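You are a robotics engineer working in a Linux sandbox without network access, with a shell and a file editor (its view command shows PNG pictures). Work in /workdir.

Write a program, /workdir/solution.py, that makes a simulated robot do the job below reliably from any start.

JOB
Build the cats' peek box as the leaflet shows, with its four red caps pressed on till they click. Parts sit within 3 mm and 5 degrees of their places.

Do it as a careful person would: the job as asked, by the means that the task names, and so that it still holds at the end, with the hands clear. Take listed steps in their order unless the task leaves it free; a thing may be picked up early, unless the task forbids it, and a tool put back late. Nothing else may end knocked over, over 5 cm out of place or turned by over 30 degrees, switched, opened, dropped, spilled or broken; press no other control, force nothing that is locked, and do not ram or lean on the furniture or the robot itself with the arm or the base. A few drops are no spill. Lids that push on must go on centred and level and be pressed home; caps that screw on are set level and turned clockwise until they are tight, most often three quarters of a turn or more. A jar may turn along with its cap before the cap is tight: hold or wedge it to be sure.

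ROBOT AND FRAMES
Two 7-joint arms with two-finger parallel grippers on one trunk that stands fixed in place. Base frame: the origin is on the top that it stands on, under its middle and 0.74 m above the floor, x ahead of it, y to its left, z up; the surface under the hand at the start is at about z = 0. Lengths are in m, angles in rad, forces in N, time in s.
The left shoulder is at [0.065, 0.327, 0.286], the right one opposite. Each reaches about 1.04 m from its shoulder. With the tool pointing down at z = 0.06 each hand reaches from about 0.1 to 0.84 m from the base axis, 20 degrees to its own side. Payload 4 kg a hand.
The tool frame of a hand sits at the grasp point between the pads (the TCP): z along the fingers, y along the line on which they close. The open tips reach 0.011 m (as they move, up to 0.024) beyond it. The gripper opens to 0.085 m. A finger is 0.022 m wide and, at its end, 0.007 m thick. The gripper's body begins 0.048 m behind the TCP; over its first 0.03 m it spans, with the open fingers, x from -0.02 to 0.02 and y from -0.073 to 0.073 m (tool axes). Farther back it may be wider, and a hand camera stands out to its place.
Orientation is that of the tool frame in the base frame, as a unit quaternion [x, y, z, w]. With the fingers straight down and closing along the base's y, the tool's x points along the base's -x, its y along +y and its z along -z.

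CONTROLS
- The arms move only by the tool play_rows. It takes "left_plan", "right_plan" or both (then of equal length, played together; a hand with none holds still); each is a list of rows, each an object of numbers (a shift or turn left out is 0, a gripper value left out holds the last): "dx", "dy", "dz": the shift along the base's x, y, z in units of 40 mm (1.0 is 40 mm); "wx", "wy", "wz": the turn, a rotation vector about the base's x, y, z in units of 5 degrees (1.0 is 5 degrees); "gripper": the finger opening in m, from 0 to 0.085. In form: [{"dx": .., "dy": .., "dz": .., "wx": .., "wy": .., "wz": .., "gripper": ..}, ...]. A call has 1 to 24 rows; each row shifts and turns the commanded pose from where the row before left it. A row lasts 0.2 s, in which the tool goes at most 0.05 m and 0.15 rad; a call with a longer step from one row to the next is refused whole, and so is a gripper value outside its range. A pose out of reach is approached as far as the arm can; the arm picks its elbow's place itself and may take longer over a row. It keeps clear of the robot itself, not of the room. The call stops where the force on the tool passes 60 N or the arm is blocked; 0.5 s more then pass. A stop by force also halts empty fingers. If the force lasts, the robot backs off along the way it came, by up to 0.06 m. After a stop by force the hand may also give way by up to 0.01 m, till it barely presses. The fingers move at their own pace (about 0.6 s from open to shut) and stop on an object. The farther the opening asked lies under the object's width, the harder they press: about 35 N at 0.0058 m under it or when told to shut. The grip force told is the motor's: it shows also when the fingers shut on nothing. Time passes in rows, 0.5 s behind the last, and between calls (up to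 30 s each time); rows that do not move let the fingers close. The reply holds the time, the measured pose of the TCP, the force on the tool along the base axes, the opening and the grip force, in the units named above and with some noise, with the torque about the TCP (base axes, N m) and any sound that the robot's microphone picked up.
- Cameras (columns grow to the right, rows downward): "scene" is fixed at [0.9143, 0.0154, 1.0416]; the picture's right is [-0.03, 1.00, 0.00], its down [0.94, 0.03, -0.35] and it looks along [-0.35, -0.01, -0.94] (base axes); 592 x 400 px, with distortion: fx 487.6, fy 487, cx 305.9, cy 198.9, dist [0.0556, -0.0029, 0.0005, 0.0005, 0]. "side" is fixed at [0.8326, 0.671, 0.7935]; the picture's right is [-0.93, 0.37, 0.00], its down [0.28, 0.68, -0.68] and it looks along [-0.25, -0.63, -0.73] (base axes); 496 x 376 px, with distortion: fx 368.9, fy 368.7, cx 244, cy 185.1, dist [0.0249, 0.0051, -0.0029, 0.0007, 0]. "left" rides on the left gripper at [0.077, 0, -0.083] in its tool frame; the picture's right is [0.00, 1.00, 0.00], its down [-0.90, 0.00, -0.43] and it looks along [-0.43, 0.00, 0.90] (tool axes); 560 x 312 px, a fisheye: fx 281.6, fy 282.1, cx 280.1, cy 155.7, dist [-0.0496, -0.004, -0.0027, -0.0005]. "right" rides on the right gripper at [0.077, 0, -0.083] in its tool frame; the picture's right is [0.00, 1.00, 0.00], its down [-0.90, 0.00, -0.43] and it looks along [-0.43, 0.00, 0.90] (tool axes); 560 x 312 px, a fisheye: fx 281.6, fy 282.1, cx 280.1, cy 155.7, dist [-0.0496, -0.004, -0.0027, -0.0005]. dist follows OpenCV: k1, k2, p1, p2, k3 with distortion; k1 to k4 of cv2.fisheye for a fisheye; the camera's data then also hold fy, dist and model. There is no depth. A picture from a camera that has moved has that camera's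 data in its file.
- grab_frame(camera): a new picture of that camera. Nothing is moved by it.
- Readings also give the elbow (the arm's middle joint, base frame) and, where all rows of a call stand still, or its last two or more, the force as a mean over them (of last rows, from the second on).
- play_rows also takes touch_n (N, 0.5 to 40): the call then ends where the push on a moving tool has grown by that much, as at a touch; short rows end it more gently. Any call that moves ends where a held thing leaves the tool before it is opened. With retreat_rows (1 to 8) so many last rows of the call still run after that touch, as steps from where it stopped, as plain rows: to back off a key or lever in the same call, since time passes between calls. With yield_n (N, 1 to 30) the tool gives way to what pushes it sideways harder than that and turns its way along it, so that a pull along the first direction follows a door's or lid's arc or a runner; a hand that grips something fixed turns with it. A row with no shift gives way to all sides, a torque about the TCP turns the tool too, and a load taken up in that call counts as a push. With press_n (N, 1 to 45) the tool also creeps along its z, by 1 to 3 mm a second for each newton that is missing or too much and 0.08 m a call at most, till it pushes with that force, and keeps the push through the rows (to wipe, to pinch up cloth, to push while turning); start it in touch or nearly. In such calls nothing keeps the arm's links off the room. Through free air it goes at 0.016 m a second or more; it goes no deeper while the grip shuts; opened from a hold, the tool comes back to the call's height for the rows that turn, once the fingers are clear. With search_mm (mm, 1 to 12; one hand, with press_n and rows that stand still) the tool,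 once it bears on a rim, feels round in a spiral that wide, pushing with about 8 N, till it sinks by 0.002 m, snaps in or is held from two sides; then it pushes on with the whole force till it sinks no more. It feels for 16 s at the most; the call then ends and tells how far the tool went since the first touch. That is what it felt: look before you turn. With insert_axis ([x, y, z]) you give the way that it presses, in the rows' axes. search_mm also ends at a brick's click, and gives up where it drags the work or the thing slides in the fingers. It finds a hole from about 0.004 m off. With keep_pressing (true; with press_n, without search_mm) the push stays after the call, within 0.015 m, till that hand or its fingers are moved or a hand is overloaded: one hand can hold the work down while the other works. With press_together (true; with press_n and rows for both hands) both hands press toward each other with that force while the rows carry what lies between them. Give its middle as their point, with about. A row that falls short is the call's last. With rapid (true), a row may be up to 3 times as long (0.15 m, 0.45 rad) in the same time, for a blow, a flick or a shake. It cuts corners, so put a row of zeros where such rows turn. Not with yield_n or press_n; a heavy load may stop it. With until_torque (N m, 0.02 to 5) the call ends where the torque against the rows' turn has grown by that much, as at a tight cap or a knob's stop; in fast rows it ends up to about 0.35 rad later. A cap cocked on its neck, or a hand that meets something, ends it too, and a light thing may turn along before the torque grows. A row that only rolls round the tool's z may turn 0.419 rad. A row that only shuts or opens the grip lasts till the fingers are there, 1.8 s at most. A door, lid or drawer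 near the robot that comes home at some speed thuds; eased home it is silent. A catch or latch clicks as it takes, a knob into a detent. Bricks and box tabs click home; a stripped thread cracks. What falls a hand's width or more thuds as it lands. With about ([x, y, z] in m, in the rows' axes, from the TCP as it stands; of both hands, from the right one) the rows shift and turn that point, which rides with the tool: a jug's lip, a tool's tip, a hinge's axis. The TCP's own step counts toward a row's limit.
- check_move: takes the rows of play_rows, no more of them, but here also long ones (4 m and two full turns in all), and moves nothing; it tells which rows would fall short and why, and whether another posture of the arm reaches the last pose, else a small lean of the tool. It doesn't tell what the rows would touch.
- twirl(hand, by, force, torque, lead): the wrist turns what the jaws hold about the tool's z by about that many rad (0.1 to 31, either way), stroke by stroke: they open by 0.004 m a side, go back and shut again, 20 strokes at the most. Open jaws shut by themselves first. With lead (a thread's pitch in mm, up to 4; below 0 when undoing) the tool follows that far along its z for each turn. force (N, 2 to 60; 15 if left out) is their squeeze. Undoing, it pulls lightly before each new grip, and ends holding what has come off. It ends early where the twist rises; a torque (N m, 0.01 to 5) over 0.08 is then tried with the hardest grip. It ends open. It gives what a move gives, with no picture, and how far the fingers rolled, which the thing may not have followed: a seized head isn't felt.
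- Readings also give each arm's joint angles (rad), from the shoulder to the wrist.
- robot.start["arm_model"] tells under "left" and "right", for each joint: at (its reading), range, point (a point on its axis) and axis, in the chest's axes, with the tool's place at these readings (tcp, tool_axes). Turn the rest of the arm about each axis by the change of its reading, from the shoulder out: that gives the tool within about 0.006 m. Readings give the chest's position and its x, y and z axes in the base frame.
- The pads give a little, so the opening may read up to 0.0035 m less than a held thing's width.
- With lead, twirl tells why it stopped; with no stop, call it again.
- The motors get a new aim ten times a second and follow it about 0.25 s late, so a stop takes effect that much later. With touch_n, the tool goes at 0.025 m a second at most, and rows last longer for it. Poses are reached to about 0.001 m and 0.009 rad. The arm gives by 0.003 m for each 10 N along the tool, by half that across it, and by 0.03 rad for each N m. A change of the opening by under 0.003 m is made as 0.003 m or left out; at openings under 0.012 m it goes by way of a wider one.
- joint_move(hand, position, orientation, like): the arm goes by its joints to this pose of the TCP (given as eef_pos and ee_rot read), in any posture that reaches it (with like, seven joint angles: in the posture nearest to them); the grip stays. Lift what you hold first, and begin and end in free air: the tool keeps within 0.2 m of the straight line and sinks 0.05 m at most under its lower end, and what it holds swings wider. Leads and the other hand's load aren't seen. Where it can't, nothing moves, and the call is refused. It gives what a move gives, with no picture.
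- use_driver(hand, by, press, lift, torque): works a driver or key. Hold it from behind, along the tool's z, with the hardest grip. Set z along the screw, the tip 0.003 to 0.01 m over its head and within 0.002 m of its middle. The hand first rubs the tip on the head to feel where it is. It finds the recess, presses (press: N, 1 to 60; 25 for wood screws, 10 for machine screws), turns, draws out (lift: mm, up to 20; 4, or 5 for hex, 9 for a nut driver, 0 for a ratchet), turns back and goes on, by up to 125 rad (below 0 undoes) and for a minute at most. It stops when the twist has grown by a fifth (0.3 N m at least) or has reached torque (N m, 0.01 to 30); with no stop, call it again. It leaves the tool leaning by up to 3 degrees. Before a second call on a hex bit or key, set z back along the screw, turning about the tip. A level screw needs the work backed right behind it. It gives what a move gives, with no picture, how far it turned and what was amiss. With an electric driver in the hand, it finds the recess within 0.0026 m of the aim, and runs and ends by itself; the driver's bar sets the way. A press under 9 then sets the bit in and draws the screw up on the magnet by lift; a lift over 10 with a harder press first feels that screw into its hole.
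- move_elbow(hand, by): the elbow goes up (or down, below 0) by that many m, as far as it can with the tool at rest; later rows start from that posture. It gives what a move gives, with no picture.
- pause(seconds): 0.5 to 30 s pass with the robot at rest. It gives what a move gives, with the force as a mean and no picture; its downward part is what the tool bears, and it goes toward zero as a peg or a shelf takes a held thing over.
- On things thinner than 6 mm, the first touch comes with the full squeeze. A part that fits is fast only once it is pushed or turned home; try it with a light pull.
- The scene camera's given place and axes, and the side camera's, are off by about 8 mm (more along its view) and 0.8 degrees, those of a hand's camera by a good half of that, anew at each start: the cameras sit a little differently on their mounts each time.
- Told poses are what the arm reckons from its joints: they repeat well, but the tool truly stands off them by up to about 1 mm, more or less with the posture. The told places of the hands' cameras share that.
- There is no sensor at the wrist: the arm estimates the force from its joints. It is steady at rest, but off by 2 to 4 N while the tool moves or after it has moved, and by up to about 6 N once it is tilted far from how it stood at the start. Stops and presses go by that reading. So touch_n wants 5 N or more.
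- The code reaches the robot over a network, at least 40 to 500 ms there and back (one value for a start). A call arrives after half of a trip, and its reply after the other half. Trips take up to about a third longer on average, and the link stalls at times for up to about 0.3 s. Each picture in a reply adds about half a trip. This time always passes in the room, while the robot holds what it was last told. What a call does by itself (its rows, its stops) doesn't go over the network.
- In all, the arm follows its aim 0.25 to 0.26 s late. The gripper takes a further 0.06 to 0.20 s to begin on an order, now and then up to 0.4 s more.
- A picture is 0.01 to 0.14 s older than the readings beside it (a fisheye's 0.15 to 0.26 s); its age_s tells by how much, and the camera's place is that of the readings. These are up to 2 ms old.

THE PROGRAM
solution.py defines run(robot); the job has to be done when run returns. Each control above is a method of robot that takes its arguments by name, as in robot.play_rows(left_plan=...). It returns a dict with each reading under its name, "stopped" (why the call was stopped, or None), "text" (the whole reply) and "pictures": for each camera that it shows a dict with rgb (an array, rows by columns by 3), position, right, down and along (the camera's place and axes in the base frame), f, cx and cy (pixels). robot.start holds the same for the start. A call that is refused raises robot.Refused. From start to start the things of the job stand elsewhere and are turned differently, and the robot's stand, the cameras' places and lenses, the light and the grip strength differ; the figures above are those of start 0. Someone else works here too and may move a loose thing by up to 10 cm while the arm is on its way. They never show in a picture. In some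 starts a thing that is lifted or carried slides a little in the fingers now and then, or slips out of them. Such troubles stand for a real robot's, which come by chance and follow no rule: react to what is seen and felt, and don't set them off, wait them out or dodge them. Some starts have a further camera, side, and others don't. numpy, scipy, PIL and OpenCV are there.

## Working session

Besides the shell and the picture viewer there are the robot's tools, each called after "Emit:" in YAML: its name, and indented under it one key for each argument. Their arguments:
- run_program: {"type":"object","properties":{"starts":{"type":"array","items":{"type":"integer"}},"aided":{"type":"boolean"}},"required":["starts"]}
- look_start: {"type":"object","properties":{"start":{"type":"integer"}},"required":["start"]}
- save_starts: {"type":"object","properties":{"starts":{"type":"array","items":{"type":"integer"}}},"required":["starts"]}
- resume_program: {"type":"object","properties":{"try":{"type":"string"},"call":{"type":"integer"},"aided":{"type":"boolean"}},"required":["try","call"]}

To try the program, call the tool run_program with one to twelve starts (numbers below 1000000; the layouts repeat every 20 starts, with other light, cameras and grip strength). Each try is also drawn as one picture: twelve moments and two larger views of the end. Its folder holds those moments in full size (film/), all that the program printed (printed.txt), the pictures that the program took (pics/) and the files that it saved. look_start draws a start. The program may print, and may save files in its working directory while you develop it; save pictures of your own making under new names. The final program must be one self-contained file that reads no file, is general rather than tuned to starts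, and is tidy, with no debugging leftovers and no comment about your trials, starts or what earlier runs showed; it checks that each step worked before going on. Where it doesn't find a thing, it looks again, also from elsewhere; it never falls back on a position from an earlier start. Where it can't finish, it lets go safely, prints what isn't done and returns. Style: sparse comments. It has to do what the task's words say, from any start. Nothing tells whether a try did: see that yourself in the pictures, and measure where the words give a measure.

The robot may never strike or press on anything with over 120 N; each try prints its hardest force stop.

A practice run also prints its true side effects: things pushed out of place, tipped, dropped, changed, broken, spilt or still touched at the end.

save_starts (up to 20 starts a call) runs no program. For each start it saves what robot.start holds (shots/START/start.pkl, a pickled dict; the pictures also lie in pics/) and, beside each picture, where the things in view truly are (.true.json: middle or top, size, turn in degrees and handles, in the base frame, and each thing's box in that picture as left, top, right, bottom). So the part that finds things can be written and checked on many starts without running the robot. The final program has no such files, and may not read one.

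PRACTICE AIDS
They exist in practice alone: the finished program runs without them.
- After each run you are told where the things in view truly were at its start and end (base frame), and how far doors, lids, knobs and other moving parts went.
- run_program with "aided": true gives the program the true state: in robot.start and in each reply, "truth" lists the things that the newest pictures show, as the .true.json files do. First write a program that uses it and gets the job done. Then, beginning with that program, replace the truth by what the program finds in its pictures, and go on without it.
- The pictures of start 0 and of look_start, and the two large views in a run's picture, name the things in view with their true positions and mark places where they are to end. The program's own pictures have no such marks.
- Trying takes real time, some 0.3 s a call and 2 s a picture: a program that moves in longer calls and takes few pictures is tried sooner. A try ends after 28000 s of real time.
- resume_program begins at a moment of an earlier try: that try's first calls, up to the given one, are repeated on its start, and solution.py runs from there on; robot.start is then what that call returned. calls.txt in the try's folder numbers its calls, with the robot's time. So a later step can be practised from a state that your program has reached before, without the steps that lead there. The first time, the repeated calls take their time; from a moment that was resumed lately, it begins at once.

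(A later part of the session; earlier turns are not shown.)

Emit:
run_program:
  starts: [101,103,106,109,111,113,115,116]
  aided: true

```text
start 101: the program ran to its end; ended at 127 s after 74 calls; force stops 0; side effects: none; picture: runs/009_start101/film.png
truly, at the start (base frame, m): corner post middle [0.628, -0.369, 0.042], turned 157.0 degrees; corner post middle [0.595, -0.404, 0.013], turned -159.0 degrees; corner post middle [0.524, -0.404, 0.013], turned 165.0 degrees; corner post middle [0.635, -0.107, 0.053], turned 180.0 degrees; long wall middle [0.455, 0.355, 0.038], turned 90.0 degrees; short wall middle [0.555, 0.355, 0.039], turned 90.0 degrees; long wall middle [0.405, 0.355, 0.038], turned 90.0 degrees; short wall middle [0.505, 0.355, 0.039], turned 90.0 degrees; long divider middle [0.655, 0.355, 0.04], turned 90.0 degrees; short divider middle [0.605, 0.355, 0.041], turned 90.0 degrees; peek box lid middle [0.465, -0.205, 0.033], turned 90.0 degrees; post cap middle [0.648, -0.01, 0.02], turned 90.0 degrees; post cap middle [0.686, -0.125, 0.02], turned 55.0 degrees; post cap middle [0.648, 0.11, 0.02], turned 90.0 degrees; post cap middle [0.691, 0.082, 0.02], turned 68.0 degrees; peek box floor middle [0.5, 0.08, 0.018], turned 90.0 degrees
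truly, at the end (base frame, m): corner post middle [0.628, -0.369, 0.042], turned 157.0 degrees; corner post middle [0.595, -0.404, 0.013], turned -159.0 degrees; corner post middle [0.524, -0.404, 0.013], turned 165.0 degrees; corner post middle [0.635, -0.107, 0.053], turned 180.0 degrees; long wall middle [0.455, 0.355, 0.038], turned 90.0 degrees; short wall middle [0.555, 0.355, 0.039], turned 90.0 degrees; long wall middle [0.405, 0.355, 0.038], turned 90.0 degrees; short wall middle [0.505, 0.355, 0.039], turned 90.0 degrees; long divider middle [0.655, 0.355, 0.04], turned 90.0 degrees; short divider middle [0.605, 0.355, 0.041], turned 90.0 degrees; peek box lid middle [0.465, -0.205, 0.033], turned 90.0 degrees; post cap middle [0.648, -0.01, 0.02], turned 90.0 degrees; post cap middle [0.686, -0.125, 0.02], turned 55.0 degrees; post cap middle [0.648, 0.11, 0.02], turned 90.0 degrees; post cap middle [0.691, 0.082, 0.02], turned 68.0 degrees; tea towel middle [0.75, -0.702, 0.142], its own corners [[0.917, -0.815, 0.14], [0.915, -0.811, 0.142], [0.908, -0.812, 0.143], [0.904, -0.812, 0.146]], 27% lying open

start 103: the program ran to its end; ended at 80 s after 69 calls; force stops 0; side effects: none; picture: runs/009_start103/film.png
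truly, at the start (base frame, m): corner post middle [0.613, -0.47, 0.042], turned 134.0 degrees; corner post middle [0.679, -0.439, 0.052], turned -148.0 degrees; corner post middle [0.635, -0.273, 0.053], turned 0.0 degrees; corner post middle [0.677, -0.22, 0.052], turned 134.0 degrees; long wall middle [0.455, 0.255, 0.038], turned 90.0 degrees; short wall middle [0.555, 0.255, 0.039], turned 90.0 degrees; long wall middle [0.405, 0.255, 0.038], turned 90.0 degrees; short wall middle [0.505, 0.255, 0.039], turned 90.0 degrees; long divider middle [0.655, 0.255, 0.04], turned 90.0 degrees; short divider middle [0.605, 0.255, 0.041], turned 90.0 degrees; peek box lid middle [0.465, -0.305, 0.033], turned 90.0 degrees; post cap middle [0.648, -0.11, 0.02], turned 90.0 degrees; post cap middle [0.713, -0.028, 0.014], turned 26.0 degrees; post cap middle [0.526, 0.124, 0.02], turned -84.0 degrees; post cap middle [0.648, 0.07, 0.02], turned 90.0 degrees; peek box leaflet middle [0.227, 0.073, 0.133], turned 91.0 degrees
truly, at the end (base frame, m): corner post middle [0.613, -0.47, 0.042], turned 134.0 degrees; corner post middle [0.679, -0.439, 0.052], turned -148.0 degrees; corner post middle [0.635, -0.273, 0.053], turned 0.0 degrees; corner post middle [0.677, -0.22, 0.052], turned 134.0 degrees; long wall middle [0.455, 0.255, 0.038], turned 90.0 degrees; short wall middle [0.555, 0.255, 0.039], turned 90.0 degrees; long wall middle [0.405, 0.255, 0.038], turned 90.0 degrees; short wall middle [0.505, 0.255, 0.039], turned 90.0 degrees; long divider middle [0.655, 0.255, 0.04], turned 90.0 degrees; short divider middle [0.605, 0.255, 0.041], turned 90.0 degrees; peek box lid middle [0.465, -0.305, 0.033], turned 90.0 degrees; post cap middle [0.648, -0.11, 0.02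], turned 90.0 degrees; post cap middle [0.713, -0.028, 0.014], turned 26.0 degrees; post cap middle [0.526, 0.124, 0.02], turned -84.0 degrees; post cap middle [0.648, 0.07, 0.02], turned 90.0 degrees

start 106: the program ran to its end; ended at 90 s after 73 calls; force stops 0; side effects: none; picture: runs/009_start106/film.png
truly, at the start (base frame, m): corner post middle [0.582, -0.325, 0.042], turned -102.0 degrees; corner post middle [0.693, -0.374, 0.013], turned -174.0 degrees; corner post middle [0.645, -0.37, 0.013], turned -172.0 degrees; corner post middle [0.635, -0.057, 0.053], turned 180.0 degrees; long wall middle [0.455, 0.405, 0.038], turned 90.0 degrees; short wall middle [0.555, 0.405, 0.039], turned 90.0 degrees; long wall middle [0.405, 0.405, 0.038], turned 90.0 degrees; short wall middle [0.505, 0.405, 0.039], turned 90.0 degrees; long divider middle [0.655, 0.405, 0.04], turned 90.0 degrees; short divider middle [0.605, 0.405, 0.041], turned 90.0 degrees; peek box lid middle [0.465, -0.155, 0.033], turned 90.0 degrees; post cap middle [0.648, 0.04, 0.02], turned 90.0 degrees; post cap middle [0.693, 0.138, 0.02], turned -175.0 degrees; post cap middle [0.648, 0.16, 0.02], turned 90.0 degrees; post cap middle [0.713, 0.177, 0.014], turned 2.0 degrees; peek box leaflet middle [0.207, 0.052, 0.133], turned 95.0 degrees
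truly, at the end (base frame, m): corner post middle [0.582, -0.325, 0.042], turned -102.0 degrees; corner post middle [0.693, -0.374, 0.013], turned -174.0 degrees; corner post middle [0.645, -0.37, 0.013], turned -172.0 degrees; corner post middle [0.635, -0.057, 0.053], turned 180.0 degrees; long wall middle [0.455, 0.405, 0.038], turned 90.0 degrees; short wall middle [0.555, 0.405, 0.039], turned 90.0 degrees; long wall middle [0.405, 0.405, 0.038], turned 90.0 degrees; short wall middle [0.505, 0.405, 0.039], turned 90.0 degrees; long divider middle [0.655, 0.405, 0.04], turned 90.0 degrees; short divider middle [0.605, 0.405, 0.041], turned 90.0 degrees; peek box lid middle [0.465, -0.155, 0.033], turned 90.0 degrees; post cap middle [0.648, 0.04, 0.02], turned 90.0 degrees; post cap middle [0.693, 0.138, 0.02], turned -175.0 degrees; post cap middle [0.648, 0.16, 0.02], turned 90.0 degrees; post cap middle [0.713, 0.177, 0.014], turned 2.0 degrees; tea towel middle [0.75, -0.652, 0.142], its own corners [[0.917, -0.765, 0.14], [0.915, -0.761, 0.142], [0.908, -0.762, 0.143], [0.904, -0.762, 0.146]], 27% lying open

start 109: the program ran to its end; ended at 83 s after 68 calls; force stops 0; side effects: none; picture: runs/009_start109/film.png
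truly, at the start (base frame, m): corner post middle [0.635, -0.405, 0.053], turned 180.0 degrees; corner post middle [0.616, -0.467, 0.042], turned 11.0 degrees; corner post middle [0.561, -0.473, 0.042], turned -44.0 degrees; corner post middle [0.635, -0.207, 0.053], turned 180.0 degrees; long wall middle [0.455, 0.255, 0.038], turned 90.0 degrees; short wall middle [0.555, 0.255, 0.039], turned 90.0 degrees; long wall middle [0.405, 0.255, 0.038], turned 90.0 degrees; short wall middle [0.505, 0.255, 0.039], turned 90.0 degrees; long divider middle [0.655, 0.255, 0.04], turned 90.0 degrees; short divider middle [0.605, 0.255, 0.041], turned 90.0 degrees; peek box lid middle [0.465, -0.305, 0.033], turned 90.0 degrees; post cap middle [0.648, -0.11, 0.02], turned 90.0 degrees; post cap middle [0.626, -0.031, 0.02], turned 6.0 degrees; post cap middle [0.733, 0.213, 0.01], turned -157.0 degrees; post cap middle [0.712, 0.185, 0.014], turned 142.0 degrees; peek box floor middle [0.5, -0.02, 0.018], turned 90.0 degrees
truly, at the end (base frame, m): corner post middle [0.635, -0.405, 0.053], turned 180.0 degrees; corner post middle [0.616, -0.467, 0.042], turned 11.0 degrees; corner post middle [0.561, -0.473, 0.042], turned -44.0 degrees; corner post middle [0.635, -0.207, 0.053], turned 180.0 degrees; long wall middle [0.455, 0.255, 0.038], turned 90.0 degrees; short wall middle [0.555, 0.255, 0.039], turned 90.0 degrees; long wall middle [0.405, 0.255, 0.038], turned 90.0 degrees; short wall middle [0.505, 0.255, 0.039], turned 90.0 degrees; long divider middle [0.655, 0.255, 0.04], turned 90.0 degrees; short divider middle [0.605, 0.255, 0.041], turned 90.0 degrees; peek box lid middle [0.465, -0.305, 0.033], turned 90.0 degrees; post cap middle [0.648, -0.11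, 0.02], turned 90.0 degrees; post cap middle [0.626, -0.031, 0.02], turned 6.0 degrees; post cap middle [0.733, 0.213, 0.01], turned -157.0 degrees; post cap middle [0.712, 0.185, 0.014], turned 142.0 degrees

start 111: the program ran to its end; ended at 77 s after 69 calls; force stops 0; side effects: none; picture: runs/009_start111/film.png
truly, at the start (base frame, m): corner post middle [0.567, -0.52, 0.013], turned -166.0 degrees; corner post middle [0.671, -0.474, 0.042], turned 142.0 degrees; corner post middle [0.635, -0.273, 0.053], turned 0.0 degrees; corner post middle [0.635, -0.207, 0.053], turned -180.0 degrees; long wall middle [0.455, 0.255, 0.038], turned 90.0 degrees; short wall middle [0.555, 0.255, 0.039], turned 90.0 degrees; long wall middle [0.405, 0.255, 0.038], turned 90.0 degrees; short wall middle [0.505, 0.255, 0.039], turned 90.0 degrees; long divider middle [0.655, 0.255, 0.04], turned 90.0 degrees; short divider middle [0.605, 0.255, 0.041], turned 90.0 degrees; peek box lid middle [0.405, -0.341, 0.031], turned 3.0 degrees; post cap middle [0.648, -0.11, 0.02], turned 90.0 degrees; post cap middle [0.648, -0.05, 0.02], turned 90.0 degrees; post cap middle [0.648, 0.01, 0.02], turned 90.0 degrees; post cap middle [0.648, 0.07, 0.02], turned 90.0 degrees; peek box leaflet middle [0.188, 0.043, 0.133], turned 89.0 degrees
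truly, at the end (base frame, m): corner post middle [0.567, -0.52, 0.013], turned -166.0 degrees; corner post middle [0.671, -0.474, 0.042], turned 142.0 degrees; corner post middle [0.635, -0.273, 0.053], turned 0.0 degrees; corner post middle [0.635, -0.207, 0.053], turned -180.0 degrees; long wall middle [0.455, 0.255, 0.038], turned 90.0 degrees; short wall middle [0.555, 0.255, 0.039], turned 90.0 degrees; long wall middle [0.405, 0.255, 0.038], turned 90.0 degrees; short wall middle [0.505, 0.255, 0.039], turned 90.0 degrees; long divider middle [0.655, 0.255, 0.04], turned 90.0 degrees; short divider middle [0.605, 0.255, 0.041], turned 90.0 degrees; peek box lid middle [0.405, -0.341, 0.031], turned 3.0 degrees; post cap middle [0.648, -0.11, 0.02], turned 90.0 degrees; post cap middle [0.648, -0.05, 0.02], turned 90.0 degrees; post cap middle [0.648, 0.01, 0.02], turned 90.0 degrees; post cap middle [0.648, 0.07, 0.02], turned 90.0 degrees

start 113: the program ran to its end; ended at 85 s after 73 calls; force stops 0; side effects: none; picture: runs/009_start113/film.png
truly, at the start (base frame, m): corner post middle [0.519, -0.409, 0.013], turned -5.0 degrees; corner post middle [0.635, -0.239, 0.053], turned 90.0 degrees; corner post middle [0.635, -0.173, 0.053], turned 0.0 degrees; corner post middle [0.709, 0.165, 0.042], turned -86.0 degrees; long wall middle [0.455, 0.355, 0.038], turned 90.0 degrees; short wall middle [0.555, 0.355, 0.039], turned 90.0 degrees; long wall middle [0.405, 0.355, 0.038], turned 90.0 degrees; short wall middle [0.505, 0.355, 0.039], turned 90.0 degrees; long divider middle [0.655, 0.355, 0.04], turned 90.0 degrees; short divider middle [0.605, 0.355, 0.041], turned 90.0 degrees; peek box lid middle [0.405, -0.275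, 0.033], turned 90.0 degrees; post cap middle [0.577, -0.126, 0.02], turned -104.0 degrees; post cap middle [0.648, 0.05, 0.02], turned 90.0 degrees; post cap middle [0.696, 0.078, 0.02], turned -130.0 degrees; post cap middle [0.651, 0.09, 0.02], turned -177.0 degrees; peek box leaflet middle [0.239, 0.089, 0.133], turned 89.0 degrees
truly, at the end (base frame, m): corner post middle [0.519, -0.409, 0.013], turned -5.0 degrees; corner post middle [0.635, -0.239, 0.053], turned 90.0 degrees; corner post middle [0.635, -0.173, 0.053], turned 0.0 degrees; corner post middle [0.709, 0.165, 0.042], turned -86.0 degrees; long wall middle [0.455, 0.355, 0.038], turned 90.0 degrees; short wall middle [0.555, 0.355, 0.039], turned 90.0 degrees; long wall middle [0.405, 0.355, 0.038], turned 90.0 degrees; short wall middle [0.505, 0.355, 0.039], turned 90.0 degrees; long divider middle [0.655, 0.355, 0.04], turned 90.0 degrees; short divider middle [0.605, 0.355, 0.041], turned 90.0 degrees; peek box lid middle [0.405, -0.275, 0.033], turned 90.0 degrees; post cap middle [0.577, -0.126, 0.02], turned -104.0 degrees; post cap middle [0.648, 0.05, 0.02], turned 90.0 degrees; post cap middle [0.696, 0.078, 0.02], turned -130.0 degrees; post cap middle [0.651, 0.09, 0.02], turned -177.0 degrees; tea towel middle [0.75, -0.702, 0.142], its own corners [[0.917, -0.815, 0.14], [0.915, -0.811, 0.142], [0.908, -0.812, 0.143], [0.904, -0.812, 0.146]], 27% lying open

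start 115: the program ran to its end; ended at 164 s after 120 calls; force stops 0; side effects: none; picture: runs/009_start115/film.png
truly, at the start (base frame, m): corner post middle [0.625, -0.435, 0.052], turned 75.0 degrees; corner post middle [0.567, -0.523, 0.013], turned -161.0 degrees; corner post middle [0.585, -0.273, 0.053], turned 0.0 degrees; corner post middle [0.585, -0.207, 0.053], turned -180.0 degrees; long wall middle [0.405, 0.255, 0.038], turned 90.0 degrees; short wall middle [0.505, 0.255, 0.039], turned 90.0 degrees; long wall middle [0.355, 0.255, 0.038], turned 90.0 degrees; short wall middle [0.455, 0.255, 0.039], turned 90.0 degrees; long divider middle [0.605, 0.255, 0.04], turned 90.0 degrees; short divider middle [0.555, 0.255, 0.041], turned 90.0 degrees; peek box lid middle [0.415, -0.305, 0.033], turned 90.0 degrees; post cap middle [0.598, -0.11, 0.02], turned 90.0 degrees; post cap middle [0.598, -0.05, 0.02], turned 90.0 degrees; post cap middle [0.598, 0.01, 0.02], turned 90.0 degrees; post cap middle [0.598, 0.07, 0.02], turned 90.0 degrees; peek box floor middle [0.45, -0.02, 0.018], turned 90.0 degrees
truly, at the end (base frame, m): corner post middle [0.625, -0.435, 0.052], turned 75.0 degrees; corner post middle [0.567, -0.523, 0.013], turned -161.0 degrees; corner post middle [0.585, -0.273, 0.053], turned 0.0 degrees; corner post middle [0.585, -0.207, 0.053], turned -180.0 degrees; long wall middle [0.405, 0.255, 0.038], turned 90.0 degrees; short wall middle [0.505, 0.255, 0.039], turned 90.0 degrees; long wall middle [0.355, 0.255, 0.038], turned 90.0 degrees; short wall middle [0.455, 0.255, 0.039], turned 90.0 degrees; long divider middle [0.605, 0.255, 0.04], turned 90.0 degrees; short divider middle [0.555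, 0.255, 0.041], turned 90.0 degrees; peek box lid middle [0.415, -0.305, 0.033], turned 90.0 degrees; post cap middle [0.598, -0.11, 0.02], turned 90.0 degrees; post cap middle [0.598, -0.05, 0.02], turned 90.0 degrees; post cap middle [0.598, 0.01, 0.02], turned 90.0 degrees; post cap middle [0.598, 0.07, 0.02], turned 90.0 degrees; peek box floor middle [0.45, -0.02, 0.018], turned 90.0 degrees

start 116: the program ran to its end; ended at 104 s after 97 calls; force stops 0; side effects: none; picture: runs/009_start116/film.png
truly, at the start (base frame, m): corner post middle [0.553, -0.274, 0.042], turned -101.0 degrees; corner post middle [0.599, -0.315, 0.013], turned 152.0 degrees; corner post middle [0.635, -0.073, 0.053], turned 0.0 degrees; corner post middle [0.595, -0.024, 0.052], turned -168.0 degrees; long wall middle [0.455, 0.455, 0.038], turned 90.0 degrees; short wall middle [0.555, 0.455, 0.039], turned 90.0 degrees; long wall middle [0.405, 0.455, 0.038], turned 90.0 degrees; short wall middle [0.505, 0.455, 0.039], turned 90.0 degrees; long divider middle [0.655, 0.455, 0.04], turned 90.0 degrees; short divider middle [0.605, 0.455, 0.041], turned 90.0 degrees; peek box lid middle [0.465, -0.105, 0.033], turned 90.0 degrees; post cap middle [0.511, 0.347, 0.02], turned -29.0 degrees; post cap middle [0.648, 0.15, 0.02], turned 90.0 degrees; post cap middle [0.648, 0.21, 0.02], turned 90.0 degrees; post cap middle [0.648, 0.27, 0.02], turned 90.0 degrees; peek box floor middle [0.5, 0.18, 0.018], turned 90.0 degrees
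truly, at the end (base frame, m): corner post middle [0.553, -0.274, 0.042], turned -101.0 degrees; corner post middle [0.599, -0.315, 0.013], turned 152.0 degrees; corner post middle [0.635, -0.073, 0.053], turned 0.0 degrees; corner post middle [0.595, -0.024, 0.052], turned -168.0 degrees; long wall middle [0.455, 0.455, 0.038], turned 90.0 degrees; short wall middle [0.555, 0.455, 0.039], turned 90.0 degrees; long wall middle [0.405, 0.455, 0.038], turned 90.0 degrees; short wall middle [0.505, 0.455, 0.039], turned 90.0 degrees; long divider middle [0.655, 0.455, 0.04], turned 90.0 degrees; short divider middle [0.605, 0.455, 0.041], turned 90.0 degrees; peek box lid middle [0.465, -0.105, 0.033], turned 90.0 degrees; post cap middle [0.511, 0.347, 0.02], turned -29.0 degrees; post cap middle [0.648, 0.15, 0.02], turned 90.0 degrees; post cap middle [0.648, 0.21, 0.02], turned 90.0 degrees; post cap middle [0.648, 0.27, 0.02], turned 90.0 degrees; joinery board middle [0.53, 0.18, 0.013], turned 90.0 degrees
```

```bash
cd /workdir; cut -c1-260 runs/009_start116/log.txt; grep -h short runs/009*/log.txt | cut -c1-250 | head -20
```

```text
left 0 every row is in reach
left [0.44 0.5  0.28] 0 pred 2.93 0 [0.0006 0.1621] [-1.236, 0.724, -1.487, 1.583, 0.721, 1.504, 2.862] None
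right 0 every row is in reach
right [ 0.44 -0.45  0.28] 0 pred 2.9 0 [0.0004 0.1621] [-1.145, 0.56, -1.325, 1.641, 0.553, 1.379, 2.889] None
right [ 0.44 -0.22  0.28] 0 pred 2.3 0 [0.0004 0.1146] [-0.532, 0.496, -1.225, 1.648, 0.478, 1.339, 2.374] None
right [0.44 0.   0.28] 0 pred 1.94 0 [0.0007 0.1146] [0.19, 0.682, -1.025, 1.285, 0.572, 1.475, 1.986] None
right [ 0.56 -0.05  0.22] -90 pred 0.62 0 [0.0006 0.2292] [0.232, 0.771, -0.595, 1.115, 0.408, 1.37, 0.794] None
right [ 0.56 -0.25  0.22] -90 pred 1.15 0 [0.0004 0.2292] [-0.216, 0.625, -0.646, 1.403, 0.382, 1.241, 1.107] None
right [ 0.56 -0.42  0.22] -90 pred 1.44 0 [0.0003 0.2292] [-0.543, 0.627, -0.632, 1.395, 0.374, 1.243, 1.45] None
left [0.44 0.5  0.28] 0 pred 2.86 0 [0.0005 0.1621] [-1.236, 0.724, -1.487, 1.583, 0.721, 1.504, 2.862] None
left [0.44 0.28 0.28] 0 pred 2.31 0 [0.0005 0.1146] [-0.763, 0.576, -1.415, 1.684, 0.579, 1.391, 2.403] None
left [0.44 0.05 0.28] 0 pred 1.9 0 [0.0004 0.    ] [0.0, 0.681, -1.185, 1.396, 0.627, 1.473, 1.981] None
left [0.56 0.05 0.22] 90 pred 0.53 0 [0.0008 0.    ] [0.188, 0.798, -0.709, 1.115, 0.494, 1.389, 0.745] None
left [0.56 0.25 0.22] 90 pred 1.1 0 [0.001  0.1985] [-0.264, 0.649, -0.738, 1.403, 0.442, 1.255, 1.065] None
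left [0.56 0.42 0.22] 90 pred 1.4 0 [0.0014 0.2292] [-0.604, 0.66, -0.752, 1.396, 0.454, 1.262, 1.393] None
left [0.5  0.18 0.15] 90 pred 0.89 0 [0.0014 0.1985] [-0.122, 0.651, -0.714, 1.667, 0.489, 1.009, 0.815] None
left [0.5  0.18 0.15] 179 pred -0.74 0 [0.0008 0.165 ] [0.119, 0.56, -0.311, 1.674, 0.201, 0.941, -0.487] None
left [0.5  0.18 0.15] -90 pred -2.08 0 [0.0009 0.1985] [0.393, 0.532, 0.099, 1.686, -0.065, 0.927, -1.836] None
left [0.5  0.18 0.14] 0 pred -3.41 1 [0.0012 0.1621] [-0.3, 0.836, -1.096, 1.674, 0.806, 1.152, 2.128] None
left [0.45 0.45 0.25] 0 pred 2.76 0 [0.0007 0.2292] [-1.124, 0.695, -1.405, 1.676, 0.695, 1.382, 2.756] None
right [0.5  0.18 0.15] -90 pred 0.41 0 [0.0013 0.1403] [0.726, 1.084, -0.499, 0.644, 0.438, 1.48, 0.55] None
right [0.5  0.18 0.15] -179 pred -1.0 0 [0.0009 0.1855] [0.784, 1.054, -0.265, 0.653, 0.232, 1.456, -0.925] None
right [0.5  0.18 0.15] 90 pred -2.51 0 [0.0013 0.3032] [0.853, 1.035, -0.016, 0.668, 0.016, 1.435, -2.433] None
right [0.5  0.18 0.14] 0 pred -4.0 1 [0.0009 0.1146] [0.66, 1.134, -0.768, 0.67, 0.681, 1.496, 2.035] None
right [ 0.45 -0.45  0.25] 0 pred 3.19 1 [0.0024 0.3438] [0.194, 0.326, 0.661, 1.719, -0.22, 1.169, -2.609] None
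left [0.5  0.12 0.22] 0 pred 2.01 0 [0.0009 0.4132] [-0.157, 0.773, -1.143, 1.461, 0.709, 1.365, 2.119] None
right [ 0.42 -0.12  0.24] 90 pred -1.86 0 [0.0019 0.3048] [-0.131, 0.499, 0.056, 2.1, -1.18, 1.262, -0.559] None
left [0.5  0.12 0.22] 90 pred 0.55 0 [0.0007 0.1985] [-0.003, 0.614, -0.754, 1.471, 0.429, 1.229, 0.77] None
left [0.5  0.12 0.22] 90 pred 0.77 0 [0.001  0.1985] [-0.005, 0.614, -0.754, 1.47, 0.431, 1.229, 0.771] None
left [0.5  0.12 0.22] -90 pred 3.91 1 [0.0012 0.3032] [0.463, 0.494, 0.03, 1.494, -0.014, 1.15, -1.998] None
right [ 0.45 -0.4   0.25] 0 pred -1.42 0 [0.0033 0.2562] [0.291, 0.288, 0.599, 1.754, -0.175, 1.15, -2.782] None
left [0.375 0.455 0.12 ] 0 pred -2.75 0 [0.0008 0.241 ] [-1.127, 0.333, -0.646, 2.489, -1.278, 0.024, -1.325] None
left [0.475 0.455 0.12 ] 0 pred -1.41 0 [0.001 0.241] [-0.431, 0.389, -0.021, 2.246, -1.0, 0.194, -1.77] None
left [0.575 0.455 0.12 ] 0 pred -1.82 0 [0.0007 0.1785] [-0.14, 0.532, 0.244, 1.962, -0.836, 0.351, -2.066] None
left [0.625 0.455 0.12 ] 0 pred -2.09 0 [0.0008 0.1785] [-0.061, 0.618, 0.325, 1.801, -0.789, 0.438, -2.178] None
left 1 left hand would fall short: row 4, 5, 6, 7, 8, 9, 10, 11 (row 4: joint 6, 7 at its end (1 is at the shoulder); short by 0.017 m and 0.401 rad; another posture of the arm reaches the last pose)
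left 1 left hand would fall short: row 4, 5, 6, 7, 8, 9, 10, 11 (row 4: joint 6, 7 at its end (1 is at the shoulder); short by 0.017 m and 0.401 rad; another posture of the arm reaches the last pose)
right 1 right hand would fall short: row 4, 5, 6, 7, 8, 9, 10, 11 (row 4: joint 6, 7 at its end (1 is at the shoulder); short by 0.01 m and 0.244 rad; another posture of the arm reaches the last pose)
right 1 right hand would fall short: row 3, 4, 5, 6, 7, 8, 9, 10 (row 3: joint 6, 7 at its end (1 is at the shoulder); short by 0.015 m and 0.384 rad; another posture of the arm reaches the last pose)
left 1 left hand would fall short: row 4, 5, 6, 7, 8, 9, 10, 11 (row 4: joint 6, 7 at its end (1 is at the shoulder); short by 0.015 m and 0.279 rad; another posture of the arm reaches the last pose)
left 1 left hand would fall short: row 4, 5, 6, 7, 8, 9, 10, 11 (row 4: joint 6, 7 at its end (1 is at the shoulder); short by 0.015 m and 0.279 rad; another posture of the arm reaches the last pose)
right 1 right hand would fall short: row 4, 5, 6, 7, 8, 9, 10, 11 (row 4: joint 6, 7 at its end (1 is at the shoulder); short by 0.01 m and 0.244 rad; another posture of the arm reaches the last pose)
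right 1 right hand would fall short: row 3, 4, 5, 6, 7, 8, 9, 10 (row 3: joint 6, 7 at its end (1 is at the shoulder); short by 0.015 m and 0.384 rad; another posture of the arm reaches the last pose)
left 1 left hand would fall short: row 4, 5, 6, 7, 8, 9, 10, 11 (row 4: joint 6, 7 at its end (1 is at the shoulder); short by 0.014 m and 0.244 rad; another posture of the arm reaches the last pose)
left 1 left hand would fall short: row 4, 5, 6, 7, 8, 9, 10, 11 (row 4: joint 6, 7 at its end (1 is at the shoulder); short by 0.014 m and 0.244 rad; another posture of the arm reaches the last pose)
left 0 left hand would fall short: row 3, 4 (row 3: joint 1 at its end (1 is at the shoulder); short by 0.007 m and 0.087 rad; another posture of the arm reaches the last pose)
left 1 left hand would fall short: row 4, 5, 6, 7, 8, 9, 10, 11 (row 4: joint 1, 7 at its end (1 is at the shoulder); short by 0.011 m and 0.367 rad; another posture of the arm reaches the last pose)
left 1 left hand would fall short: row 1, 2, 3, 4, 5, 6, 7, 8, 15 (row 1: joint 1, 7 at its end (1 is at the shoulder); short by 0.008 m and 0.262 rad; another posture of the arm reaches the last pose)
left 0 left hand would fall short: row 2 (row 2: joint 6, 7 at its end (1 is at the shoulder); short by 0.068 m and 0.0 rad; another posture of the arm reaches the last pose)
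left 1 left hand would fall short: row 1, 2, 3, 4, 5, 6, 7, 8, 15 (row 1: joint 6, 7 at its end (1 is at the shoulder); short by 0.008 m and 0.279 rad; another posture of the arm reaches the last pose)
left 0 left hand would fall short: row 1, 2 (row 1: joint 6, 7 at its end (1 is at the shoulder); short by 0.032 m and 0.0 rad; another posture of the arm reaches the last pose)
left 0 left hand would fall short: row 2, 3 (row 2: joint 1, 7 at its end (1 is at the shoulder); short by 0.049 m and 0.0 rad; another posture of the arm reaches the last pose)
left 1 left hand would fall short: row 1, 2, 3, 4, 5, 6, 7, 8, 9, 10, 11, 12, 13, 14, 15 (row 1: joint 6, 7 at its end (1 is at the shoulder); short by 0.015 m and 0.279 rad; another posture of the arm reaches the last pose)
left 1 left hand would fall short: row 5, 6, 7, 8, 9, 10, 11, 12 (row 5: joint 6, 7 at its end (1 is at the shoulder); short by 0.032 m and 0.401 rad; another posture of the arm reaches the last pose)
```

```bash
cd /workdir && ls -la . src dev runs && cat src/a_geom.py
```

```text
.:
total 10832
drwxr-xr-x  8 agent agent    4096 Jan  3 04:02 .
drwxr-xr-x 22 root  root     4096 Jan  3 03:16 ..
-rw-r--r--  1 agent agent   24158 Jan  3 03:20 all.txt
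drwxr-xr-x  2 agent agent    4096 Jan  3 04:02 dev
-rw-r--r--  1 agent agent       0 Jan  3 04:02 log.txt
-rw-r--r--  1 agent agent 3568338 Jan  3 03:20 m0.png
-rw-r--r--  1 agent agent 3613108 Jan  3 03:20 m1.png
drwxr-xr-x  2 agent agent    4096 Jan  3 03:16 pics
drwxr-xr-x 27 agent agent    4096 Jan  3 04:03 runs
drwxr-xr-x 22 agent agent    4096 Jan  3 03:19 shots
-rw-r--r--  1 agent agent   10016 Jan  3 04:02 solution.py
drwxr-xr-x  2 agent agent    4096 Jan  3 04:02 src
drwxr-xr-x  3 agent agent    4096 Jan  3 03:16 start0
-rw-r--r--  1 agent agent     663 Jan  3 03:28 t.py
-rw-r--r--  1 agent agent 3823203 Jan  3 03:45 v.png

dev:
total 32
drwxr-xr-x 2 agent agent 4096 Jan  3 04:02 .
drwxr-xr-x 8 agent agent 4096 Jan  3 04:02 ..
-rw-r--r-- 1 agent agent 2908 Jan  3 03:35 base.py
-rw-r--r-- 1 agent agent 1206 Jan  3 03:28 cam0.py
-rw-r--r-- 1 agent agent 1940 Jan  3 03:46 e1.py
-rw-r--r-- 1 agent agent 4429 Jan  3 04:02 e2.py
-rw-r--r-- 1 agent agent  869 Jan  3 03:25 mont.py

runs:
total 108
drwxr-xr-x 27 agent agent 4096 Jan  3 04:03 .
drwxr-xr-x  8 agent agent 4096 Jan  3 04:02 ..
drwxr-xr-x  4 agent agent 4096 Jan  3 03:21 002_start0
drwxr-xr-x  4 agent agent 4096 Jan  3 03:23 003_start0
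drwxr-xr-x  4 agent agent 4096 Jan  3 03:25 004_start1
drwxr-xr-x  4 agent agent 4096 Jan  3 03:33 005_start1
drwxr-xr-x  4 agent agent 4096 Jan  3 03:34 006_start2
drwxr-xr-x  4 agent agent 4096 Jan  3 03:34 006_start3
drwxr-xr-x  4 agent agent 4096 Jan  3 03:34 006_start4
drwxr-xr-x  4 agent agent 4096 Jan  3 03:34 006_start5
drwxr-xr-x  4 agent agent 4096 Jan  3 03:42 007_start2
drwxr-xr-x  4 agent agent 4096 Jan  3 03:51 008_start20
drwxr-xr-x  4 agent agent 4096 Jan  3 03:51 008_start22
drwxr-xr-x  4 agent agent 4096 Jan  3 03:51 008_start24
drwxr-xr-x  4 agent agent 4096 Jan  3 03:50 008_start25
drwxr-xr-x  4 agent agent 4096 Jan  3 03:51 008_start27
drwxr-xr-x  4 agent agent 4096 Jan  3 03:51 008_start28
drwxr-xr-x  4 agent agent 4096 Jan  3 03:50 008_start37
drwxr-xr-x  4 agent agent 4096 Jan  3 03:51 008_start42
drwxr-xr-x  4 agent agent 4096 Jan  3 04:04 009_start101
drwxr-xr-x  4 agent agent 4096 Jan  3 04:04 009_start103
drwxr-xr-x  4 agent agent 4096 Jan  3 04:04 009_start106
drwxr-xr-x  4 agent agent 4096 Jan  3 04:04 009_start109
drwxr-xr-x  4 agent agent 4096 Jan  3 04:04 009_start111
drwxr-xr-x  4 agent agent 4096 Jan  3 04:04 009_start113
drwxr-xr-x  4 agent agent 4096 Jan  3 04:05 009_start115
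drwxr-xr-x  4 agent agent 4096 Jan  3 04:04 009_start116

src:
total 16
drwxr-xr-x 2 agent agent 4096 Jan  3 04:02 .
drwxr-xr-x 8 agent agent 4096 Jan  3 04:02 ..
-rw-r--r-- 1 agent agent 5587 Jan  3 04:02 a_geom.py
"""Builds the cats' peek box: dividers, posts, walls, lid and caps, in the leaflet's order."""
import itertools
import math

import cv2
import numpy as np
from scipy import ndimage
from scipy.spatial.transform import Rotation

MM = 0.001
EX, EY, EZ = np.eye(3)
DOWN = np.diag([-1.0, 1.0, -1.0])


# ---------------------------------------------------------------- geometry

def unit(v):
    v = np.asarray(v, float)
    return v / (np.linalg.norm(v, axis=-1, keepdims=True) + 1e-12)


def rot(vec):
    return Rotation.from_rotvec(vec).as_matrix()


def rotvec(R):
    return Rotation.from_matrix(R).as_rotvec()


def turn(axis, degrees):
    return rot(np.radians(degrees) * np.asarray(axis, float))


def pose(p=(0, 0, 0), R=None):
    T = np.eye(4)
    T[:3, 3] = p
    if R is not None:
        T[:3, :3] = R
    return T


def flat(x, y, z, yaw=0.0):
    return pose((x, y, z), turn(EZ, yaw))


def inv(T):
    out = np.zeros_like(T)
    out[..., :3, :3] = np.swapaxes(T[..., :3, :3], -1, -2)
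    out[..., :3, 3] = -np.einsum('...ji,...j->...i', T[..., :3, :3], T[..., :3, 3])
    out[..., 3, 3] = 1
    return out


def apply(T, points):
    return points @ np.swapaxes(T[..., :3, :3], -1, -2) + T[..., None, :3, 3]


def shifted(T, by):
    T = T.copy()
    T[..., :3, 3] += by
    return T


def nudged(T, twist):
    """Shifts T and turns it about its own origin, both in base axes."""
    return pose(T[:3, 3] + twist[:3], rot(twist[3:]) @ T[:3, :3])


def offset(T, ref):
    return np.r_[T[:3, 3] - ref[:3, 3], rotvec(T[:3, :3] @ ref[:3, :3].T)]


def apart(T, ref):
    d = offset(T, ref)
    return np.linalg.norm(d[:3]), math.degrees(np.linalg.norm(d[3:]))


def swing(a, b):
    """The least rotation that takes direction a to direction b."""
    axis = np.cross(a, b)
    if np.linalg.norm(axis) < 1e-9:
        axis = np.cross(a, [0.3, 0.5, 0.8]) * 1e-9
    return rot(axis / np.linalg.norm(axis) * math.atan2(np.linalg.norm(axis), np.dot(a, b)))


def lean_and_yaw(R):
    lean = swing(-EZ, R[:, 2])
    level = lean.T @ R @ DOWN
    return rotvec(lean), math.atan2(level[1, 0], level[0, 0])


def tool_pose(p, yaw=0.0, lean=(0, 0, 0)):
    return pose(p, rot(lean) @ turn(EZ, yaw) @ DOWN)


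class Boxes:
    """A set of oriented boxes: poses (..., n, 4, 4) and half sizes (n, 3)."""

    def __init__(self, poses, half):
        self.poses, self.half = np.asarray(poses, float), np.asarray(half, float)

    @staticmethod
    def spans(*spans):
        lo, hi = np.array(spans, float)[:, 0::2] * MM, np.array(spans, float)[:, 1::2] * MM
        return Boxes([pose(c) for c in (lo + hi) / 2], abs(hi - lo) / 2)

    @staticmethod
    def join(sets):
        sets = list(sets)
        return Boxes(np.concatenate([s.poses for s in sets], -3), np.concatenate([s.half for s in sets]))

    def at(self, T):
        return Boxes(T[..., None, :, :] @ self.poses, self.half)

    def pick(self, which):
        return Boxes(self.poses[..., which, :, :], self.half[which])

    def corners(self):
        signs = np.array(list(itertools.product((-1, 1), repeat=3)))
        return apply(self.poses, signs * self.half[:, None])

    def distance(self, points):
        """Signed distance of each point to the nearest box."""
        best = np.full(points.shape[:-1], np.inf)
        for T, half in zip(self.poses, self.half):
            d = abs((points - T[:3, 3]) @ T[:3, :3]) - half
            best = np.minimum(best, np.linalg.norm(np.maximum(d, 0), axis=-1) + np.minimum(d.max(-1), 0))
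        return best

    def hides(self, eye, points, slack):
        """Whether a box lies on the sight line to each point, more than slack before it."""
        rays = points - eye
        length = np.linalg.norm(rays, axis=-1)
        R = self.poses[:, :3, :3]
        start = np.einsum('nji,nj->ni', R, eye - self.poses[:, :3, 3])[:, None]
        way = (rays / length[:, None]) @ R + 1e-12
        a, b = (-self.half[:, None] - start) / way, (self.half[:, None] - start) / way
        near, far = np.minimum(a, b).max(-1), np.maximum(a, b).min(-1)
        return ((near < far) & (near > 0) & (near < length - slack)).any(0)

    def gap(self, other, limit=0.03):
        """Least separation from the boxes of other (below 0: overlap), for each leading index."""
        poses = self.poses.reshape(-1, len(self.half), 4, 4)
        best = np.full(len(poses), limit)
        local = np.einsum('bji,kabj->kabi', other.poses[:, :3, :3],
                          poses[:, :, None, :3, 3] - other.poses[:, :3, 3])
        rough = np.linalg.norm(np.maximum(abs(local) - other.half, 0), axis=-1)
        k, a, b = np.nonzero(rough - np.linalg.norm(self.half, axis=1)[:, None] < limit)
        t, ha, hb = local[k, a, b], self.half[a], other.half[b]
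        R = np.swapaxes(other.poses[b, :3, :3], 1, 2) @ poses[k, a, :3, :3]
        A = abs(R)
        gap = np.maximum((abs(t) - hb - np.einsum('nij,nj->ni', A, ha)).max(1),
                         (abs(np.einsum('nij,ni->nj', R, t)) - ha - np.einsum('nij,ni->nj', A, hb)).max(1))
        for i, j in itertools.product(range(3), repeat=2):
            i1, i2, j1, j2 = (i + 1) % 3, (i + 2) % 3, (j + 1) % 3, (j + 2) % 3
            size = np.hypot(R[:, i1, j], R[:, i2, j])
            d = (abs(t[:, i2] * R[:, i1, j] - t[:, i1] * R[:, i2, j]) - hb[:, i1] * A[:, i2, j]
                 - hb[:, i2] * A[:, i1, j] - ha[:, j1] * A[:, i, j2] - ha[:, j2] * A[:, i, j1])
            gap = np.where(size > 0.05, np.maximum(gap, d / (size + 1e-9)), gap)
        np.minimum.at(best, k, gap)
        return best.reshape(self.poses.shape[:-3])
```

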